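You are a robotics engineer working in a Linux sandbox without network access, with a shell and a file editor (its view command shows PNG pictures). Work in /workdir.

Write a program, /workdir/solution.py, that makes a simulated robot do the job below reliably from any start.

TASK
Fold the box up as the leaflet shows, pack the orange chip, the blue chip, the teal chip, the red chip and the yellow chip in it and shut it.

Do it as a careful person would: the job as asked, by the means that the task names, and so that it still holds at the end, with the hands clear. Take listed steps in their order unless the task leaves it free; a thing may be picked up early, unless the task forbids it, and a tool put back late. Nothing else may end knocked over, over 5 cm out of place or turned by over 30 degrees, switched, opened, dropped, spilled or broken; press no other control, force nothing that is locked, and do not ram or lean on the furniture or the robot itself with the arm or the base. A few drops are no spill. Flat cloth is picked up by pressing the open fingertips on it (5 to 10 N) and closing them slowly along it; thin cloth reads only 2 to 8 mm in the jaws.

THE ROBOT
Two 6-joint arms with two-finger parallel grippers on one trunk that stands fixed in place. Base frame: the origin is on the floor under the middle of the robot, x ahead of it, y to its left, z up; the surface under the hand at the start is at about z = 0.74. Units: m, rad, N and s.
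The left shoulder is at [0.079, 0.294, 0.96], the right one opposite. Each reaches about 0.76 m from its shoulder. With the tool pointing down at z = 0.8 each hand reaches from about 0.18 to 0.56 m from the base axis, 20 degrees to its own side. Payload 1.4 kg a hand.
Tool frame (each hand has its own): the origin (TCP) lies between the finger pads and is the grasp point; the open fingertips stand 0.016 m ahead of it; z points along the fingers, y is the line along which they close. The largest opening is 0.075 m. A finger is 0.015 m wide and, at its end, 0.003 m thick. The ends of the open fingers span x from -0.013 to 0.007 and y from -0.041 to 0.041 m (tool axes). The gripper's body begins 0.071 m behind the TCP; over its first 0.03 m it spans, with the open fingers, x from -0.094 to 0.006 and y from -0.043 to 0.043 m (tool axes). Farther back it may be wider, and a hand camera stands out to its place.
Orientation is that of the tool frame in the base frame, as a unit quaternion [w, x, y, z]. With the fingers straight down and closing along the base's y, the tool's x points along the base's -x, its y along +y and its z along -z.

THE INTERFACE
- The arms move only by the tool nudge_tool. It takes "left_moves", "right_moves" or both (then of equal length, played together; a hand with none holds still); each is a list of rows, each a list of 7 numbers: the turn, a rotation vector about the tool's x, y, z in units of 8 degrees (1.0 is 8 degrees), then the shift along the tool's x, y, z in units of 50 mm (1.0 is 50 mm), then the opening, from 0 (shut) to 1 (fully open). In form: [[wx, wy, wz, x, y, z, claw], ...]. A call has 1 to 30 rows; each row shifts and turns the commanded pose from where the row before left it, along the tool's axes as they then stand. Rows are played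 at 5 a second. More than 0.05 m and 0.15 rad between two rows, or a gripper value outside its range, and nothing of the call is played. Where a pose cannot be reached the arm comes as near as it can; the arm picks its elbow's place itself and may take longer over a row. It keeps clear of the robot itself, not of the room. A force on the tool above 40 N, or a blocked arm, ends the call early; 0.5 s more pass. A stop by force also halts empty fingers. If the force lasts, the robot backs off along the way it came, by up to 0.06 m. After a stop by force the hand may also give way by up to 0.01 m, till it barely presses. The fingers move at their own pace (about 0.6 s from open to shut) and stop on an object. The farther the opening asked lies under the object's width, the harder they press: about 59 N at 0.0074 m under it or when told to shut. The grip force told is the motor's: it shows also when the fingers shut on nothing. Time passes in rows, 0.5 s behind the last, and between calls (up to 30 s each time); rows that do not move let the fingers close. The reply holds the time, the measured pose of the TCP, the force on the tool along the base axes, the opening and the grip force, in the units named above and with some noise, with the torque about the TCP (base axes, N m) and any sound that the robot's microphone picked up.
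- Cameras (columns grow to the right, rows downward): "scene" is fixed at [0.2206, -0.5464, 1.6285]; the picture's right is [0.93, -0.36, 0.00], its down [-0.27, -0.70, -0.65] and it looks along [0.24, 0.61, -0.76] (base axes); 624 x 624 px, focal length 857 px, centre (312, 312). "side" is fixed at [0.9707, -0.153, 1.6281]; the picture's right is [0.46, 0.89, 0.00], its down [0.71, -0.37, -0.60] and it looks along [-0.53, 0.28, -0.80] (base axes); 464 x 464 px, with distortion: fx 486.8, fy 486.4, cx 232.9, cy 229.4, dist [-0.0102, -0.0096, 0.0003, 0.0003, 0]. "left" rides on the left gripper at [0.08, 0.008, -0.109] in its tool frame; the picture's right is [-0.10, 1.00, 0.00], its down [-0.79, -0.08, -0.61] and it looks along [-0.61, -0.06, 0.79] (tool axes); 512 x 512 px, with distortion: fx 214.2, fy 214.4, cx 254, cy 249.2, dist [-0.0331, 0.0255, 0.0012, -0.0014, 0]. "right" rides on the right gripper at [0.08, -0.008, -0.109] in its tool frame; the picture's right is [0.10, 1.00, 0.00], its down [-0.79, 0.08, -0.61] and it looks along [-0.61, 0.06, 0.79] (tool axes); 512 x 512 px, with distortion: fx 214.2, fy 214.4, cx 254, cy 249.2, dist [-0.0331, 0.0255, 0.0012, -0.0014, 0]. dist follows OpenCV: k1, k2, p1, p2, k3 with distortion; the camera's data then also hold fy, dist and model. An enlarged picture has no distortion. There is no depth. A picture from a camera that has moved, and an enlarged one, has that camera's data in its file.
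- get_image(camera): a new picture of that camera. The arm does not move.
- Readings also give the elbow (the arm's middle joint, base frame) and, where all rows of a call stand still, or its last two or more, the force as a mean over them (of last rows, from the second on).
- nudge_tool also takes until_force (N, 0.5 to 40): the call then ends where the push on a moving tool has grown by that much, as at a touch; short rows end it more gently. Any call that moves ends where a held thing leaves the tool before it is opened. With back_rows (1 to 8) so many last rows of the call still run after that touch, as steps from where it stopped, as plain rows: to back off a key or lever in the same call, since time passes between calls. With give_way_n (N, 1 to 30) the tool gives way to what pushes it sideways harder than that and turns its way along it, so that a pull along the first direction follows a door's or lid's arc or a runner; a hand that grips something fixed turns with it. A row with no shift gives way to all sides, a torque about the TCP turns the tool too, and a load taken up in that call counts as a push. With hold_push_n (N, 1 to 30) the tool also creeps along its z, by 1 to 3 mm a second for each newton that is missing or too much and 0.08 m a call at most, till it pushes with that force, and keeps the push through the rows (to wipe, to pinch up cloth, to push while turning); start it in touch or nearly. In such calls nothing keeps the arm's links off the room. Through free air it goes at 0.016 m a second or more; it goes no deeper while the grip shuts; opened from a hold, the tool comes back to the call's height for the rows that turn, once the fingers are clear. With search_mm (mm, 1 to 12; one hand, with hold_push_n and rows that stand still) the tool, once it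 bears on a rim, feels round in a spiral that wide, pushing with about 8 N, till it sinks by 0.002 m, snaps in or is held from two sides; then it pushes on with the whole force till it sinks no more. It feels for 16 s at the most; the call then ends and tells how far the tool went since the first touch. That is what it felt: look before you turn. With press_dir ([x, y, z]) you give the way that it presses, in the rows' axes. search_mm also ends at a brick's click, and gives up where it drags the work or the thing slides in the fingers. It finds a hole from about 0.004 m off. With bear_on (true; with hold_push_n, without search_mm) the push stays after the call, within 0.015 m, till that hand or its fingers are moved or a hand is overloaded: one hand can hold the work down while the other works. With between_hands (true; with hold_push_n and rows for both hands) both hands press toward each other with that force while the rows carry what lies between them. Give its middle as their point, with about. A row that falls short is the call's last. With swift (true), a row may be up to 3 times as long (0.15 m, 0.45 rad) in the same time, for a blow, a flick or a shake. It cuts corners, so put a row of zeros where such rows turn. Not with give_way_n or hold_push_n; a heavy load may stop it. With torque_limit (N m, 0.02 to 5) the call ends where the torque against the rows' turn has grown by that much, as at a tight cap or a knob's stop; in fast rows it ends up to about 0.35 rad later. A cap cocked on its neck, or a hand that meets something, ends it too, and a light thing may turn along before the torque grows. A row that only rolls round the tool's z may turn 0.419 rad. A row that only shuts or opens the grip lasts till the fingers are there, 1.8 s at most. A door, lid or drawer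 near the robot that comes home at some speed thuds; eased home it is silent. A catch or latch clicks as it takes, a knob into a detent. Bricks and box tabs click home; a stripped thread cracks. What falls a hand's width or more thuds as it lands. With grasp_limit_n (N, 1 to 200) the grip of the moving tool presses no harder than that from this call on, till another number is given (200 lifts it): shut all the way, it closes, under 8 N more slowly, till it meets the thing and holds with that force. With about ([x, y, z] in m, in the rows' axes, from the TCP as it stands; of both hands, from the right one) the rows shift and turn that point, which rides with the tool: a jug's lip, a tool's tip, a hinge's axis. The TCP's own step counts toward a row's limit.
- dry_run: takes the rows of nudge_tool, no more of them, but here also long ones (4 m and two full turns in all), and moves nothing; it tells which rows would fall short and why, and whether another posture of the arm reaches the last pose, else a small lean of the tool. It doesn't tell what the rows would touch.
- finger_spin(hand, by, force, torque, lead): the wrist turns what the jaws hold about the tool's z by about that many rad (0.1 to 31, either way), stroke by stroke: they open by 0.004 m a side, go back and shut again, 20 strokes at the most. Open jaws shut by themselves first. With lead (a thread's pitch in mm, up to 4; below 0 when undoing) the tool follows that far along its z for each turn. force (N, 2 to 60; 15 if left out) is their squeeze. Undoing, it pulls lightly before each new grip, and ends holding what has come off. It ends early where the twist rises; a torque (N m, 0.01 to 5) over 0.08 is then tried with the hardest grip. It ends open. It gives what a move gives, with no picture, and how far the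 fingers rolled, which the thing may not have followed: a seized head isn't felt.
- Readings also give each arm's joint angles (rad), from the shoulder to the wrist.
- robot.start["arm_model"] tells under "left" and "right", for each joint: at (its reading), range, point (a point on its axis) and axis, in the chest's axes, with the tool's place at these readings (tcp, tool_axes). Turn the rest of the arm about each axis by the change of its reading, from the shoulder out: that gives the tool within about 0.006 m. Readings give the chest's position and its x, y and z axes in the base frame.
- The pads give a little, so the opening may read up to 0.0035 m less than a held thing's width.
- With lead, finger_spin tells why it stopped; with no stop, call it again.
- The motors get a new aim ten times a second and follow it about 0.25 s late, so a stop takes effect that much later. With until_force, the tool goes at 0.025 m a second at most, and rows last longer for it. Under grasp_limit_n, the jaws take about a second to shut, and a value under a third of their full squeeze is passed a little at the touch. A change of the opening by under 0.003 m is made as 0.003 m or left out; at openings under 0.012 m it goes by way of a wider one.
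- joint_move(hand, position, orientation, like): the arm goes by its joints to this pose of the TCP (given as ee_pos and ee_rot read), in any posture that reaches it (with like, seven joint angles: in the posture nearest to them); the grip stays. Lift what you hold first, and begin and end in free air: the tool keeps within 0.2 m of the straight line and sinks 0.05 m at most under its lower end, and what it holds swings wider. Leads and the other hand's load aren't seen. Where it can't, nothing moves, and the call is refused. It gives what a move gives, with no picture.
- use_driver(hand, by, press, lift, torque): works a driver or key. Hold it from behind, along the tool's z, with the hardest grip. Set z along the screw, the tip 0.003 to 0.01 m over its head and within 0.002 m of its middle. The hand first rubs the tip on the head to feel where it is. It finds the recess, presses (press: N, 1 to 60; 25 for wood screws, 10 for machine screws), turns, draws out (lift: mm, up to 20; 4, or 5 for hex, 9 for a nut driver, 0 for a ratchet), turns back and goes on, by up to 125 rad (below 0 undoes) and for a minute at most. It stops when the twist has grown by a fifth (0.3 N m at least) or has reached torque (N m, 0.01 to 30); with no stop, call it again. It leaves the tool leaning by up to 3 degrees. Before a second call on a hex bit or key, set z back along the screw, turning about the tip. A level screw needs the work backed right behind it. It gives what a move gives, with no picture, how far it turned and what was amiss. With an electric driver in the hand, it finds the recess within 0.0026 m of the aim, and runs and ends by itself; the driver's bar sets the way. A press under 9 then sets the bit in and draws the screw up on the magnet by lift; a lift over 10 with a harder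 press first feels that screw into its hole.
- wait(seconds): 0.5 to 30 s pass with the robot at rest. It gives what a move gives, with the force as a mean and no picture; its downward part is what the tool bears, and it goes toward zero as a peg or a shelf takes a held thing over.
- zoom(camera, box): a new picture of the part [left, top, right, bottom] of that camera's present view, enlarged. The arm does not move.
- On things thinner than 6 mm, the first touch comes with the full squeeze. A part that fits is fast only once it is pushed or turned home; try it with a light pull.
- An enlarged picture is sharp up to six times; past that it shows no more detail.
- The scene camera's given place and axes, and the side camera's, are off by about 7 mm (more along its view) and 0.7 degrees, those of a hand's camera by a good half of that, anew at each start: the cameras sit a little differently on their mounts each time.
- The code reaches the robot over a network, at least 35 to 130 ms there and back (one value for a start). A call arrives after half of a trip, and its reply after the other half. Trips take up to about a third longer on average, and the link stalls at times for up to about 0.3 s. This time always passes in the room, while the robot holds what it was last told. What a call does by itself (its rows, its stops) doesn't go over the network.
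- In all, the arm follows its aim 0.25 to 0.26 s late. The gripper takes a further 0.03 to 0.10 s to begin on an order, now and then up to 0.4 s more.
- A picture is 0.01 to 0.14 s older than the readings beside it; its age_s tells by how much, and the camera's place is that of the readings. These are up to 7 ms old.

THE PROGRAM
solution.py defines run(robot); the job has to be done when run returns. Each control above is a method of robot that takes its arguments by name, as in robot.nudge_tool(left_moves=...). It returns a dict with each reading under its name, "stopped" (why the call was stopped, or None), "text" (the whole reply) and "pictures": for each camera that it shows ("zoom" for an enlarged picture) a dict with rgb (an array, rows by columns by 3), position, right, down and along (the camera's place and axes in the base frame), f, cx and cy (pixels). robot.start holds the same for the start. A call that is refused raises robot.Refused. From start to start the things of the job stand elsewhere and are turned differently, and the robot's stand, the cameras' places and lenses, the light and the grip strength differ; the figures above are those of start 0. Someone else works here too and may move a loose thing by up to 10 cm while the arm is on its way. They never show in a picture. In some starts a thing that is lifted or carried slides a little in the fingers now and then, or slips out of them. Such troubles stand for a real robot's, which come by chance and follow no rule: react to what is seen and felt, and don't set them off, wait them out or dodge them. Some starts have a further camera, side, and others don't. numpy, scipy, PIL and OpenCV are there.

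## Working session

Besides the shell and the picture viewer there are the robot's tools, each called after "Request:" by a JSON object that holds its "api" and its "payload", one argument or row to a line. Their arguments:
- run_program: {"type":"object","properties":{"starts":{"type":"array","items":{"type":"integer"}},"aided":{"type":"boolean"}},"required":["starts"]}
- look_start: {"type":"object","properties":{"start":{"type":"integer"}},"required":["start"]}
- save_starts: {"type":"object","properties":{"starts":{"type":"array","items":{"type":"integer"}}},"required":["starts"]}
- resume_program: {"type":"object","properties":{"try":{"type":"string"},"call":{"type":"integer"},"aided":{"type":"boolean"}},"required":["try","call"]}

Start 0 reads:
time: 0.0
left_ee_pos: [0.3491, 0.1882, 0.9538]
left_ee_rot: [0.004, 0.004, 1.0, 0.002]
left_contact_force: [-1.7, 1.3, -0.9]
left_moment: [-0.01, 0.01, 0.0]
left_finger_gap: 0.0749
left_grip_force: 0.0
left_joint angles: [0.328, 0.302, 0.0, 1.58, 1.253, 1.576, 0.319]
left_elbow: [0.153, 0.2678, 1.2121]
right_ee_pos: [0.2815, -0.4281, 0.9811]
right_ee_rot: [-0.003, 0.005, 1.0, -0.003]
right_contact_force: [-0.1, -0.4, 0.5]
right_moment: [0.03, -0.01, 0.01]
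right_finger_gap: 0.0749
right_grip_force: 0.1
right_joint angles: [-0.447, 0.091, 0.0, 1.728, 1.328, 1.578, -0.436]
right_elbow: [0.1, -0.319, 1.223]
chest position: [-0.0001, 0.0001, 0.96]
chest axes: [[1.0, 0.0004, 0.0], [-0.0004, 1.0, 0.0], [0.0, 0.0, 1.0]]
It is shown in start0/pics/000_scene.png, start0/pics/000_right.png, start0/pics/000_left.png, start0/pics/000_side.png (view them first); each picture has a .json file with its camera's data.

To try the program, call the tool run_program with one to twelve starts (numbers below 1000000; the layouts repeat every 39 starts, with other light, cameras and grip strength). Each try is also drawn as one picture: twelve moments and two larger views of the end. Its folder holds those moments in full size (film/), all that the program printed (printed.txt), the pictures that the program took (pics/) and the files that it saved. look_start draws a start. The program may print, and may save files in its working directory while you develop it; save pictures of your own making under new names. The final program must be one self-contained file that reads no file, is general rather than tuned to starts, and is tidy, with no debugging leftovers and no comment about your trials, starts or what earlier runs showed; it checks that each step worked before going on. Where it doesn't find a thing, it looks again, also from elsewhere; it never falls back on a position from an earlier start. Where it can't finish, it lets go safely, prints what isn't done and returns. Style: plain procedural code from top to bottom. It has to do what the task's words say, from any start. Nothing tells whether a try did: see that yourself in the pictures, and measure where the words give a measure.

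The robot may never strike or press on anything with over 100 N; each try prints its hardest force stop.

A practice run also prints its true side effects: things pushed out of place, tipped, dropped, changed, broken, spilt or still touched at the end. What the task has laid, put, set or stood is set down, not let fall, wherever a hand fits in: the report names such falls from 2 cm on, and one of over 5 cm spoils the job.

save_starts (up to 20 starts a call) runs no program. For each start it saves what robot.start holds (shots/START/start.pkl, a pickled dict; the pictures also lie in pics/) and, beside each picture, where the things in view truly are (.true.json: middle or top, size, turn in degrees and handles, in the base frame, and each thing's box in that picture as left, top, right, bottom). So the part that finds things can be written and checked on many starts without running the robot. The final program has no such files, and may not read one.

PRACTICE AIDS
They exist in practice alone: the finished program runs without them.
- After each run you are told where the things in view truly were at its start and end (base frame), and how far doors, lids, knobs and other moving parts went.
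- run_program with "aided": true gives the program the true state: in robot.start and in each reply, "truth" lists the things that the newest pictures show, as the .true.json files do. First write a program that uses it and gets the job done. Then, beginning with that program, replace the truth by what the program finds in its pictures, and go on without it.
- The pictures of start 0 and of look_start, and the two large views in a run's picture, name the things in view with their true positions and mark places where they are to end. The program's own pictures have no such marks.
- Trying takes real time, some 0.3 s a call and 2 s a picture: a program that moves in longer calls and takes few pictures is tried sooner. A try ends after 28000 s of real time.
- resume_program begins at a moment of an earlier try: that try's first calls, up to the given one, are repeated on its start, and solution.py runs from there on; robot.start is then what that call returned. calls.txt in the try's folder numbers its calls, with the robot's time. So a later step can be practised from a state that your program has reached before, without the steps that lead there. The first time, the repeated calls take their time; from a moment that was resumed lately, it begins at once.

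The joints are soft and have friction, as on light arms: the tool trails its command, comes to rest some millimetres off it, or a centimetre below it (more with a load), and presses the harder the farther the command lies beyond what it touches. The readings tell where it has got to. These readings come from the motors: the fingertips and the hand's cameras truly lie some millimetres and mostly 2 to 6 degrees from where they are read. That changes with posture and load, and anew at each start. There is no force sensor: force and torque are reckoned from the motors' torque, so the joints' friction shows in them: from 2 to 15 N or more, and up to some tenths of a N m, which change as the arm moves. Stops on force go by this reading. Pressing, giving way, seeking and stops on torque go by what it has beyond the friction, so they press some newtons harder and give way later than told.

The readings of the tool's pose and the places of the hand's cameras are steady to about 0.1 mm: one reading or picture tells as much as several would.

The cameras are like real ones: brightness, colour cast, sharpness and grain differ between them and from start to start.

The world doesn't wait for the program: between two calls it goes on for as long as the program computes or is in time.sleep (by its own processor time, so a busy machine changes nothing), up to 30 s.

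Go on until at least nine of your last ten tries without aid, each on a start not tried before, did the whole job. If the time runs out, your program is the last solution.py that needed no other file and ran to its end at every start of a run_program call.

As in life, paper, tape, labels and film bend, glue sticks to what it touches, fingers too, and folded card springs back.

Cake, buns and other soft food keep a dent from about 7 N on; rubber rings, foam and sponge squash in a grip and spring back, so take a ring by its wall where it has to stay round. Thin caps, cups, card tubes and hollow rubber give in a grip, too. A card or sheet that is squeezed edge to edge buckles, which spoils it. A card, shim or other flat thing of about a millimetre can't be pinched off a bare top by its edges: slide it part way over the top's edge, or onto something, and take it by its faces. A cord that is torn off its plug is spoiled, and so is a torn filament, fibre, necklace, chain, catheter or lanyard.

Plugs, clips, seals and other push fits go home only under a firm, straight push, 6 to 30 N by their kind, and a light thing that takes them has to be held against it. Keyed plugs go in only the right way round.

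```bash
cd /workdir; ls -laR . | head -60; for f in start0/pics/*.json; do echo $f; cat $f; echo; done; nproc; free -g
```

```text
.:
total 16
drwxr-xr-x  4 agent agent 4096 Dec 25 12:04 .
drwxr-xr-x 22 root  root  4096 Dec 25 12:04 ..
drwxr-xr-x  2 agent agent 4096 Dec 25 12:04 pics
drwxr-xr-x  3 agent agent 4096 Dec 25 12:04 start0

./pics:
total 8
drwxr-xr-x 2 agent agent 4096 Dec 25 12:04 .
drwxr-xr-x 4 agent agent 4096 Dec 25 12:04 ..

./start0:
total 12
drwxr-xr-x 3 agent agent 4096 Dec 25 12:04 .
drwxr-xr-x 4 agent agent 4096 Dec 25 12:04 ..
drwxr-xr-x 2 agent agent 4096 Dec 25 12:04 pics

./start0/pics:
total 1692
drwxr-xr-x 2 agent agent   4096 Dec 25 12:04 .
drwxr-xr-x 3 agent agent   4096 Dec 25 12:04 ..
-rw-r--r-- 1 agent agent    277 Jan  1  1970 000_left.json
-rw-r--r-- 1 agent agent 360601 Jan  1  1970 000_left.png
-rw-r--r-- 1 agent agent    278 Jan  1  1970 000_right.json
-rw-r--r-- 1 agent agent 362460 Jan  1  1970 000_right.png
-rw-r--r-- 1 agent agent    199 Jan  1  1970 000_scene.json
-rw-r--r-- 1 agent agent 649834 Jan  1  1970 000_scene.png
-rw-r--r-- 1 agent agent    275 Jan  1  1970 000_side.json
-rw-r--r-- 1 agent agent 327042 Jan  1  1970 000_side.png
start0/pics/000_left.json
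{"position": [0.2695, 0.1955, 1.0625], "right": [0.1043, 0.9946, 0.0045], "down": [0.7813, -0.0848, 0.6184], "along": [0.6154, -0.061, -0.7859], "f": 214.2, "cx": 254.0, "cy": 249.2, "fy": 214.4, "dist": [-0.0331, 0.0255, 0.0012, -0.0014, 0], "model": "radial", "age_s": 0.022}
start0/pics/000_right.json
{"position": [0.2029, -0.4352, 1.0922], "right": [-0.0874, 0.9961, -0.004], "down": [0.7925, 0.0719, 0.6057], "along": [0.6036, 0.0497, -0.7957], "f": 214.2, "cx": 254.0, "cy": 249.2, "fy": 214.4, "dist": [-0.0331, 0.0255, 0.0012, -0.0014, 0], "model": "radial", "age_s": 0.038}
start0/pics/000_scene.json
{"position": [0.2206, -0.5464, 1.6285], "right": [0.9322, -0.3619, 0.0], "down": [-0.2736, -0.7049, -0.6544], "along": [0.2368, 0.6101, -0.7561], "f": 857.2, "cx": 312.0, "cy": 312.0, "age_s": 0.093}
start0/pics/000_side.json
{"position": [0.9707, -0.153, 1.6281], "right": [0.4612, 0.8873, 0.0], "down": [0.7092, -0.3686, -0.601], "along": [-0.5333, 0.2772, -0.7992], "f": 486.8, "cx": 232.9, "cy": 229.4, "fy": 486.4, "dist": [-0.0102, -0.0096, 0.0003, 0.0003, 0], "model": "radial", "age_s": 0.105}
2
               total        used        free      shared  buff/cache   available
Mem:               3           0           3           0           0           3
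Swap:              0           0           0
```

View /workdir/start0/pics/000_scene.png

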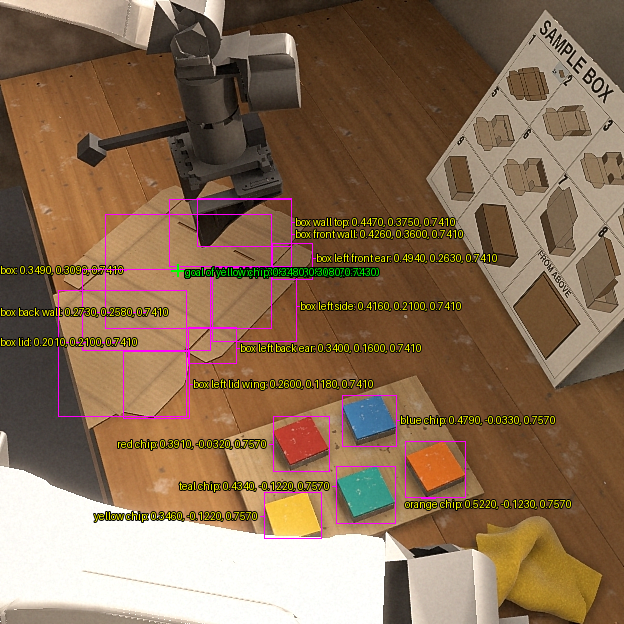

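View /workdir/start0/pics/000_right.png

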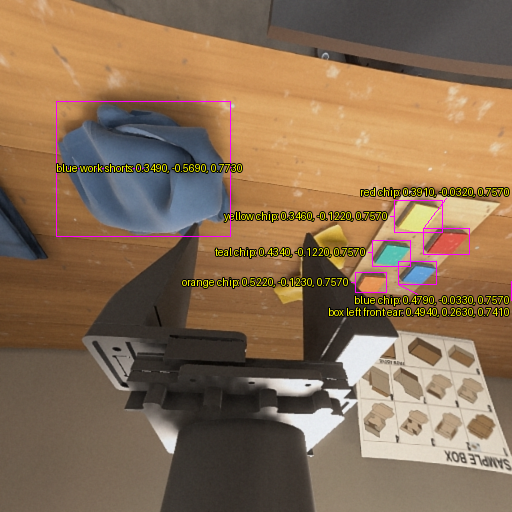

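View /workdir/start0/pics/000_left.png

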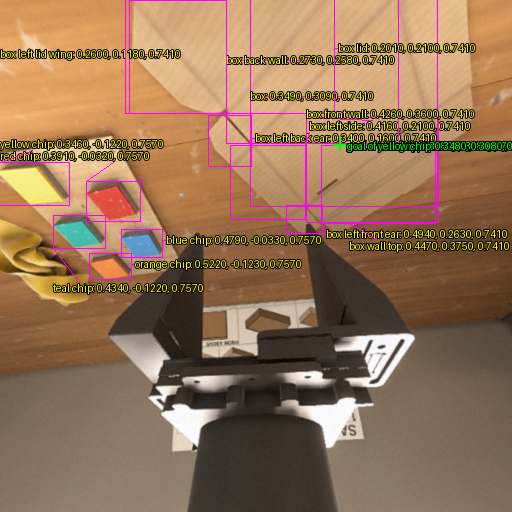

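View /workdir/start0/pics/000_side.png

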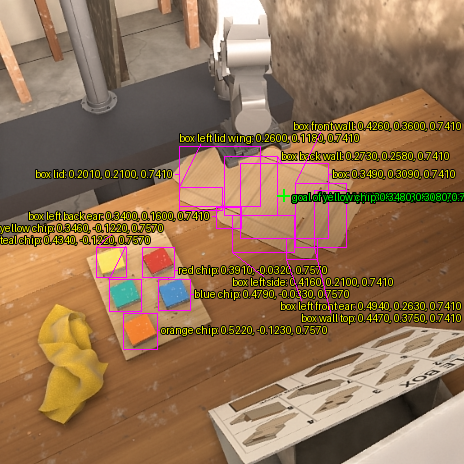

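Request:
{"api": "save_starts", "payload": {
  "starts": [0,1,2,3,4,5,6,7,8,9,10,11,12,13,14,15,16,17,18,19]
}}

```text
shots/0: start.pkl, pics/000_scene.true.json, pics/000_right.true.json, pics/000_left.true.json, pics/000_side.true.json
shots/1: start.pkl, pics/000_scene.true.json, pics/000_right.true.json, pics/000_left.true.json, pics/000_side.true.json
shots/2: start.pkl, pics/000_scene.true.json, pics/000_right.true.json, pics/000_left.true.json, pics/000_side.true.json
shots/3: start.pkl, pics/000_scene.true.json, pics/000_right.true.json, pics/000_left.true.json, pics/000_side.true.json
shots/4: start.pkl, pics/000_scene.true.json, pics/000_right.true.json, pics/000_left.true.json, pics/000_side.true.json
shots/5: start.pkl, pics/000_scene.true.json, pics/000_right.true.json, pics/000_left.true.json, pics/000_side.true.json
shots/6: start.pkl, pics/000_scene.true.json, pics/000_right.true.json, pics/000_left.true.json, pics/000_side.true.json
shots/7: start.pkl, pics/000_scene.true.json, pics/000_right.true.json, pics/000_left.true.json, pics/000_side.true.json
shots/8: start.pkl, pics/000_scene.true.json, pics/000_right.true.json, pics/000_left.true.json, pics/000_side.true.json
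shots/9: start.pkl, pics/000_scene.true.json, pics/000_right.true.json, pics/000_left.true.json, pics/000_side.true.json
shots/10: start.pkl, pics/000_scene.true.json, pics/000_right.true.json, pics/000_left.true.json, pics/000_side.true.json
shots/11: start.pkl, pics/000_scene.true.json, pics/000_right.true.json, pics/000_left.true.json, pics/000_side.true.json
shots/12: start.pkl, pics/000_scene.true.json, pics/000_right.true.json, pics/000_left.true.json, pics/000_side.true.json
shots/13: start.pkl, pics/000_scene.true.json, pics/000_right.true.json, pics/000_left.true.json, pics/000_side.true.json
shots/14: start.pkl, pics/000_scene.true.json, pics/000_right.true.json, pics/000_left.true.json, pics/000_side.true.json
shots/15: start.pkl, pics/000_scene.true.json, pics/000_right.true.json, pics/000_left.true.json, pics/000_side.true.json
shots/16: start.pkl, pics/000_scene.true.json, pics/000_right.true.json, pics/000_left.true.json, pics/000_side.true.json
shots/17: start.pkl, pics/000_scene.true.json, pics/000_right.true.json, pics/000_left.true.json, pics/000_side.true.json
shots/18: start.pkl, pics/000_scene.true.json, pics/000_right.true.json, pics/000_left.true.json, pics/000_side.true.json
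shots/19: start.pkl, pics/000_scene.true.json, pics/000_right.true.json, pics/000_left.true.json, pics/000_side.true.json
```

Request:
{"api": "save_starts", "payload": {
  "starts": [20,21,22,23,24,25,26,27,28,29,30,31,32,33,34,35,36,37,38,39]
}}

```text
shots/20: start.pkl, pics/000_scene.true.json, pics/000_right.true.json, pics/000_left.true.json, pics/000_side.true.json
shots/21: start.pkl, pics/000_scene.true.json, pics/000_right.true.json, pics/000_left.true.json, pics/000_side.true.json
shots/22: start.pkl, pics/000_scene.true.json, pics/000_right.true.json, pics/000_left.true.json, pics/000_side.true.json
shots/23: start.pkl, pics/000_scene.true.json, pics/000_right.true.json, pics/000_left.true.json, pics/000_side.true.json
shots/24: start.pkl, pics/000_scene.true.json, pics/000_right.true.json, pics/000_left.true.json, pics/000_side.true.json
shots/25: start.pkl, pics/000_scene.true.json, pics/000_right.true.json, pics/000_left.true.json, pics/000_side.true.json
shots/26: start.pkl, pics/000_scene.true.json, pics/000_right.true.json, pics/000_left.true.json, pics/000_side.true.json
shots/27: start.pkl, pics/000_scene.true.json, pics/000_right.true.json, pics/000_left.true.json, pics/000_side.true.json
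shots/28: start.pkl, pics/000_scene.true.json, pics/000_right.true.json, pics/000_left.true.json, pics/000_side.true.json
shots/29: start.pkl, pics/000_scene.true.json, pics/000_right.true.json, pics/000_left.true.json, pics/000_side.true.json
shots/30: start.pkl, pics/000_scene.true.json, pics/000_right.true.json, pics/000_left.true.json, pics/000_side.true.json
shots/31: start.pkl, pics/000_scene.true.json, pics/000_right.true.json, pics/000_left.true.json, pics/000_side.true.json
shots/32: start.pkl, pics/000_scene.true.json, pics/000_right.true.json, pics/000_left.true.json, pics/000_side.true.json
shots/33: start.pkl, pics/000_scene.true.json, pics/000_right.true.json, pics/000_left.true.json, pics/000_side.true.json
shots/34: start.pkl, pics/000_scene.true.json, pics/000_right.true.json, pics/000_left.true.json, pics/000_side.true.json
shots/35: start.pkl, pics/000_scene.true.json, pics/000_right.true.json, pics/000_left.true.json, pics/000_side.true.json
shots/36: start.pkl, pics/000_scene.true.json, pics/000_right.true.json, pics/000_left.true.json, pics/000_side.true.json
shots/37: start.pkl, pics/000_scene.true.json, pics/000_right.true.json, pics/000_left.true.json, pics/000_side.true.json
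shots/38: start.pkl, pics/000_scene.true.json, pics/000_right.true.json, pics/000_left.true.json, pics/000_side.true.json
shots/39: start.pkl, pics/000_scene.true.json, pics/000_right.true.json, pics/000_left.true.json, pics/000_side.true.json
```

```bash
cd /workdir; ls shots/0 shots/0/pics; cat shots/0/pics/000_scene.true.json; python3 -c "
import pickle
d=pickle.load(open('shots/0/start.pkl','rb'))
for k,v in d.items():
    if k=='pictures':
        for c,p in v.items(): print(c,{a:(b if a!='rgb' else b.shape) for a,b in p.items()})
    else: print(k,v)
"; python3 -V; pip list 2>/dev/null
```

```text
shots/0:
pics
start.pkl

shots/0/pics:
000_left.json
000_left.png
000_left.true.json
000_right.json
000_right.png
000_right.true.json
000_scene.json
000_scene.png
000_scene.true.json
000_side.json
000_side.png
000_side.true.json
{"time_s": 0.0, "things": [{"name": "box", "centre": [0.349, 0.309, 0.741], "size": [0.193, 0.138, 0.003], "yaw": 124.0, "tilt": 0, "foot_top_z": [0.74, 0.743], "box": [105, 214, 271, 328]}, {"name": "orange chip", "centre": [0.522, -0.123, 0.757], "size": [0.05, 0.05, 0.016], "yaw": 93.0, "tilt": 0, "foot_top_z": [0.749, 0.765], "box": [405, 441, 465, 497]}, {"name": "box inside", "top": [0.348, 0.308, 0.743], "size": [0.166, 0.101], "yaw": 124.0}, {"name": "blue chip", "centre": [0.479, -0.033, 0.757], "size": [0.05, 0.05, 0.016], "yaw": 88.0, "tilt": 0, "foot_top_z": [0.749, 0.765], "box": [342, 395, 396, 446]}, {"name": "teal chip", "centre": [0.434, -0.122, 0.757], "size": [0.05, 0.05, 0.016], "yaw": 90.0, "tilt": 0, "foot_top_z": [0.749, 0.765], "box": [336, 466, 395, 523]}, {"name": "red chip", "centre": [0.391, -0.032, 0.757], "size": [0.05, 0.05, 0.016], "yaw": 94.0, "tilt": 0, "foot_top_z": [0.749, 0.765], "box": [273, 416, 329, 471]},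 {"name": "yellow chip", "centre": [0.346, -0.122, 0.757], "size": [0.05, 0.05, 0.016], "yaw": 87.0, "tilt": 0, "foot_top_z": [0.749, 0.765], "box": [264, 492, 321, 538]}, {"name": "box left back ear", "centre": [0.34, 0.16, 0.741], "handles": [[0.319, 0.157, 0.741]], "moves": "turns", "axis": [-0.56, 0.83, 0.0], "pivot": [0.361, 0.173, 0.741], "now": 0.0, "shut_open": [90.0, 0.0], "box": [188, 327, 236, 363]}, {"name": "box left side", "centre": [0.416, 0.21, 0.741], "moves": "turns", "axis": [-0.83, -0.56, 0.0], "pivot": [0.403, 0.229, 0.741], "now": 0.0, "shut_open": [90.0, 0.0], "box": [212, 267, 296, 341]}, {"name": "box back wall", "centre": [0.273, 0.258, 0.741], "moves": "turns", "axis": [-0.56, 0.83, 0.0], "pivot": [0.292, 0.271, 0.741], "now": -0.0, "shut_open": [90.0, 0.0], "box": [82, 269, 210, 350]}, {"name": "box left lid wing", "centre": [0.26, 0.118, 0.741], "handles": [[0.258, 0.102, 0.741]], "moves": "turns", "axis": [-0.83, -0.56, 0.0], "pivot": [0.252, 0.134, 0.741], "now": 0.0, "shut_open": [90.0, 0.0], "box": [123, 351, 189, 418]}, {"name": "box lid", "centre": [0.201, 0.21, 0.741], "moves": "turns", "axis": [-0.56, 0.83, 0.0], "pivot": [0.255, 0.246, 0.741], "now": -0.0, "shut_open": [90.0, 0.0], "box": [58, 290, 186, 416]}, {"name": "blue work shorts", "centre": [0.349, -0.569, 0.773], "corners": [[0.256, -0.495, 0.774], [0.311, -0.718, 0.742], [0.43, -0.693, 0.743], [0.404, -0.464, 0.741]], "top_z": 0.855, "own_corners": [[0.303, -0.559, 0.741], [0.312, -0.688, 0.741], [0.417, -0.687, 0.746], [0.442, -0.539, 0.742]], "lies_open": 0.18, "neck": [0.369, -0.645, 0.741]}, {"name": "box left front ear", "centre": [0.494, 0.263, 0.741], "handles": [[0.507, 0.283, 0.741]], "moves": "turns", "axis": [0.56, -0.83, 0.0], "pivot": [0.471, 0.246, 0.741], "now":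 -0.0, "shut_open": [90.0, 0.0], "box": [272, 243, 312, 279]}, {"name": "box front wall", "centre": [0.426, 0.36, 0.741], "moves": "turns", "axis": [0.56, -0.83, 0.0], "pivot": [0.407, 0.348, 0.741], "now": -0.0, "shut_open": [90.0, 0.0], "box": [169, 199, 291, 266]}, {"name": "box wall top", "centre": [0.447, 0.375, 0.741], "moves": "turns", "axis": [0.56, -0.83, 0.0], "pivot": [0.444, 0.373, 0.741], "now": -0.0, "shut_open": [90.0, 0.0], "box": [197, 198, 291, 246]}]}stopped None
text time: 0.0
left_ee_pos: [0.3491, 0.1882, 0.9538]
left_ee_rot: [0.004, 0.004, 1.0, 0.002]
left_contact_force: [-1.7, 1.3, -0.9]
left_moment: [-0.01, 0.01, 0.0]
left_finger_gap: 0.0749
left_grip_force: 0.0
left_joint angles: [0.328, 0.302, 0.0, 1.58, 1.253, 1.576, 0.319]
left_elbow: [0.153, 0.2678, 1.2121]
right_ee_pos: [0.2815, -0.4281, 0.9811]
right_ee_rot: [-0.003, 0.005, 1.0, -0.003]
right_contact_force: [-0.1, -0.4, 0.5]
right_moment: [0.03, -0.01, 0.01]
right_finger_gap: 0.0749
right_grip_force: 0.1
right_joint angles: [-0.447, 0.091, 0.0, 1.728, 1.328, 1.578, -0.436]
right_elbow: [0.1, -0.319, 1.223]
chest position: [-0.0001, 0.0001, 0.96]
chest axes: [[1.0, 0.0004, 0.0], [-0.0004, 1.0, 0.0], [0.0, 0.0, 1.0]]
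time 0.0
left_ee_pos [0.3491, 0.1882, 0.9538]
left_ee_rot [0.004, 0.004, 1.0, 0.002]
left_contact_force [-1.7, 1.3, -0.9]
left_moment [-0.01, 0.01, 0.0]
left_finger_gap 0.0749
left_grip_force 0.0
left_joint angles [0.328, 0.302, 0.0, 1.58, 1.253, 1.576, 0.319]
left_elbow [0.153, 0.2678, 1.2121]
right_ee_pos [0.2815, -0.4281, 0.9811]
right_ee_rot [-0.003, 0.005, 1.0, -0.003]
right_contact_force [-0.1, -0.4, 0.5]
right_moment [0.03, -0.01, 0.01]
right_finger_gap 0.0749
right_grip_force 0.1
right_joint angles [-0.447, 0.091, 0.0, 1.728, 1.328, 1.578, -0.436]
right_elbow [0.1, -0.319, 1.223]
chest position [-0.0001, 0.0001, 0.96]
chest axes [[1.0, 0.0004, 0.0], [-0.0004, 1.0, 0.0], [0.0, 0.0, 1.0]]
scene {'position': array([ 0.2206, -0.5464,  1.6285]), 'right': array([ 0.9322, -0.3619,  0.    ]), 'down': array([-0.2736, -0.7049, -0.6544]), 'along': array([ 0.2368,  0.6101, -0.7561]), 'f': 857.2, 'cx': 312.0, 'cy': 312.0, 'age_s': 0.093, 'rgb': (624, 624, 3)}
right {'position': array([ 0.2029, -0.4352,  1.0922]), 'right': array([-0.0874,  0.9961, -0.004 ]), 'down': array([0.7925, 0.0719, 0.6057]), 'along': array([ 0.6036,  0.0497, -0.7957]), 'f': 214.2, 'cx': 254.0, 'cy': 249.2, 'fy': 214.4, 'dist': array([-0.0331,  0.0255,  0.0012, -0.0014,  0.    ]), 'model': 'radial', 'age_s': 0.038, 'rgb': (512, 512, 3)}
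left {'position': array([0.2695, 0.1955, 1.0625]), 'right': array([0.1043, 0.9946, 0.0045]), 'down': array([ 0.7813, -0.0848,  0.6184]), 'along': array([ 0.6154, -0.061 , -0.7859]), 'f': 214.2, 'cx': 254.0, 'cy': 249.2, 'fy': 214.4, 'dist': array([-0.0331,  0.0255,  0.0012, -0.0014,  0.    ]), 'model': 'radial', 'age_s': 0.022, 'rgb': (512, 512, 3)}
side {'position': array([ 0.9707, -0.153 ,  1.6281]), 'right': array([0.4612, 0.8873, 0.    ]), 'down': array([ 0.7092, -0.3686, -0.601 ]), 'along': array([-0.5333,  0.2772, -0.7992]), 'f': 486.8, 'cx': 232.9, 'cy': 229.4, 'fy': 486.4, 'dist': array([-0.0102, -0.0096,  0.0003,  0.0003,  0.    ]), 'model': 'radial', 'age_s': 0.105, 'rgb': (464, 464, 3)}
arm_model {'left': {'at': [0.32742, 0.30142, 0.0, 1.57987, 1.25315, 1.57656, 0.3194], 'range': [[-2.58309, 3.01942], [-1.53589, 2.05949], [0.0, 0.0], [0.03491, 3.05433], [-1.53589, 1.53589], [0.03491, 3.10669], [-2.05949, 2.05949]], 'point': [[0.06, 0.3, -0.0409], [0.0789, 0.2935, 0.0], [0.0789, 0.2935, 0.0], [0.1531, 0.2683, 0.2521], [0.3914, 0.1874, 0.2343], [0.4293, 0.1745, 0.1606], [0.3922, 0.1874, 0.1251]], 'axis': [[0.0, 0.0, -1.0], [0.3217, 0.9469, 0.0], [0.0, 0.0, 0.0], [0.3217, 0.9469, 0.0], [0.3217, 0.9469, 0.0], [0.9468, -0.3216, 0.007], [-0.0085, -0.0032, 1.0]], 'slides': [False, False, False, False, False, False, False], 'tcp': [0.3493, 0.1881, -0.0063], 'tool_axes': [[-0.9999, 0.008, -0.0085], [0.008, 1.0, 0.0033], [0.0085, 0.0032, -1.0]]}, 'right': {'at': [-0.4475, 0.09023, 0.0, 1.72823, 1.32802, 1.57848, -0.43633], 'range': [[-2.58309, 3.01942], [-1.53589, 2.05949], [0.0, 0.0], [0.03491, 3.05433], [-1.53589, 1.53589], [0.03491, 3.10669], [-2.05949, 2.05949]], 'point': [[0.06, -0.3, -0.0409], [0.078, -0.3086, 0.0], [0.078, -0.3086, 0.0], [0.0995, -0.3189, 0.2629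], [0.3269, -0.4281, 0.2611], [0.3621, -0.445, 0.1869], [0.3263, -0.4281, 0.1518]], 'axis': [[0.0, 0.0, 1.0], [0.4327, 0.9015, 0.0], [0.0, 0.0, 0.0], [0.4327, 0.9015, 0.0], [0.4327, 0.9015, 0.0], [-0.9015, 0.4327, 0.0048], [-0.0076, -0.0048, -1.0]], 'slides': [False, False, False, False, False, False, False], 'tcp': [0.2813, -0.4282, 0.0211], 'tool_axes': [[-0.9999, 0.0112, 0.0076], [0.0111, 0.9999, -0.0049], [-0.0076, -0.0048, -1.0]]}}
Python 3.13.15
```

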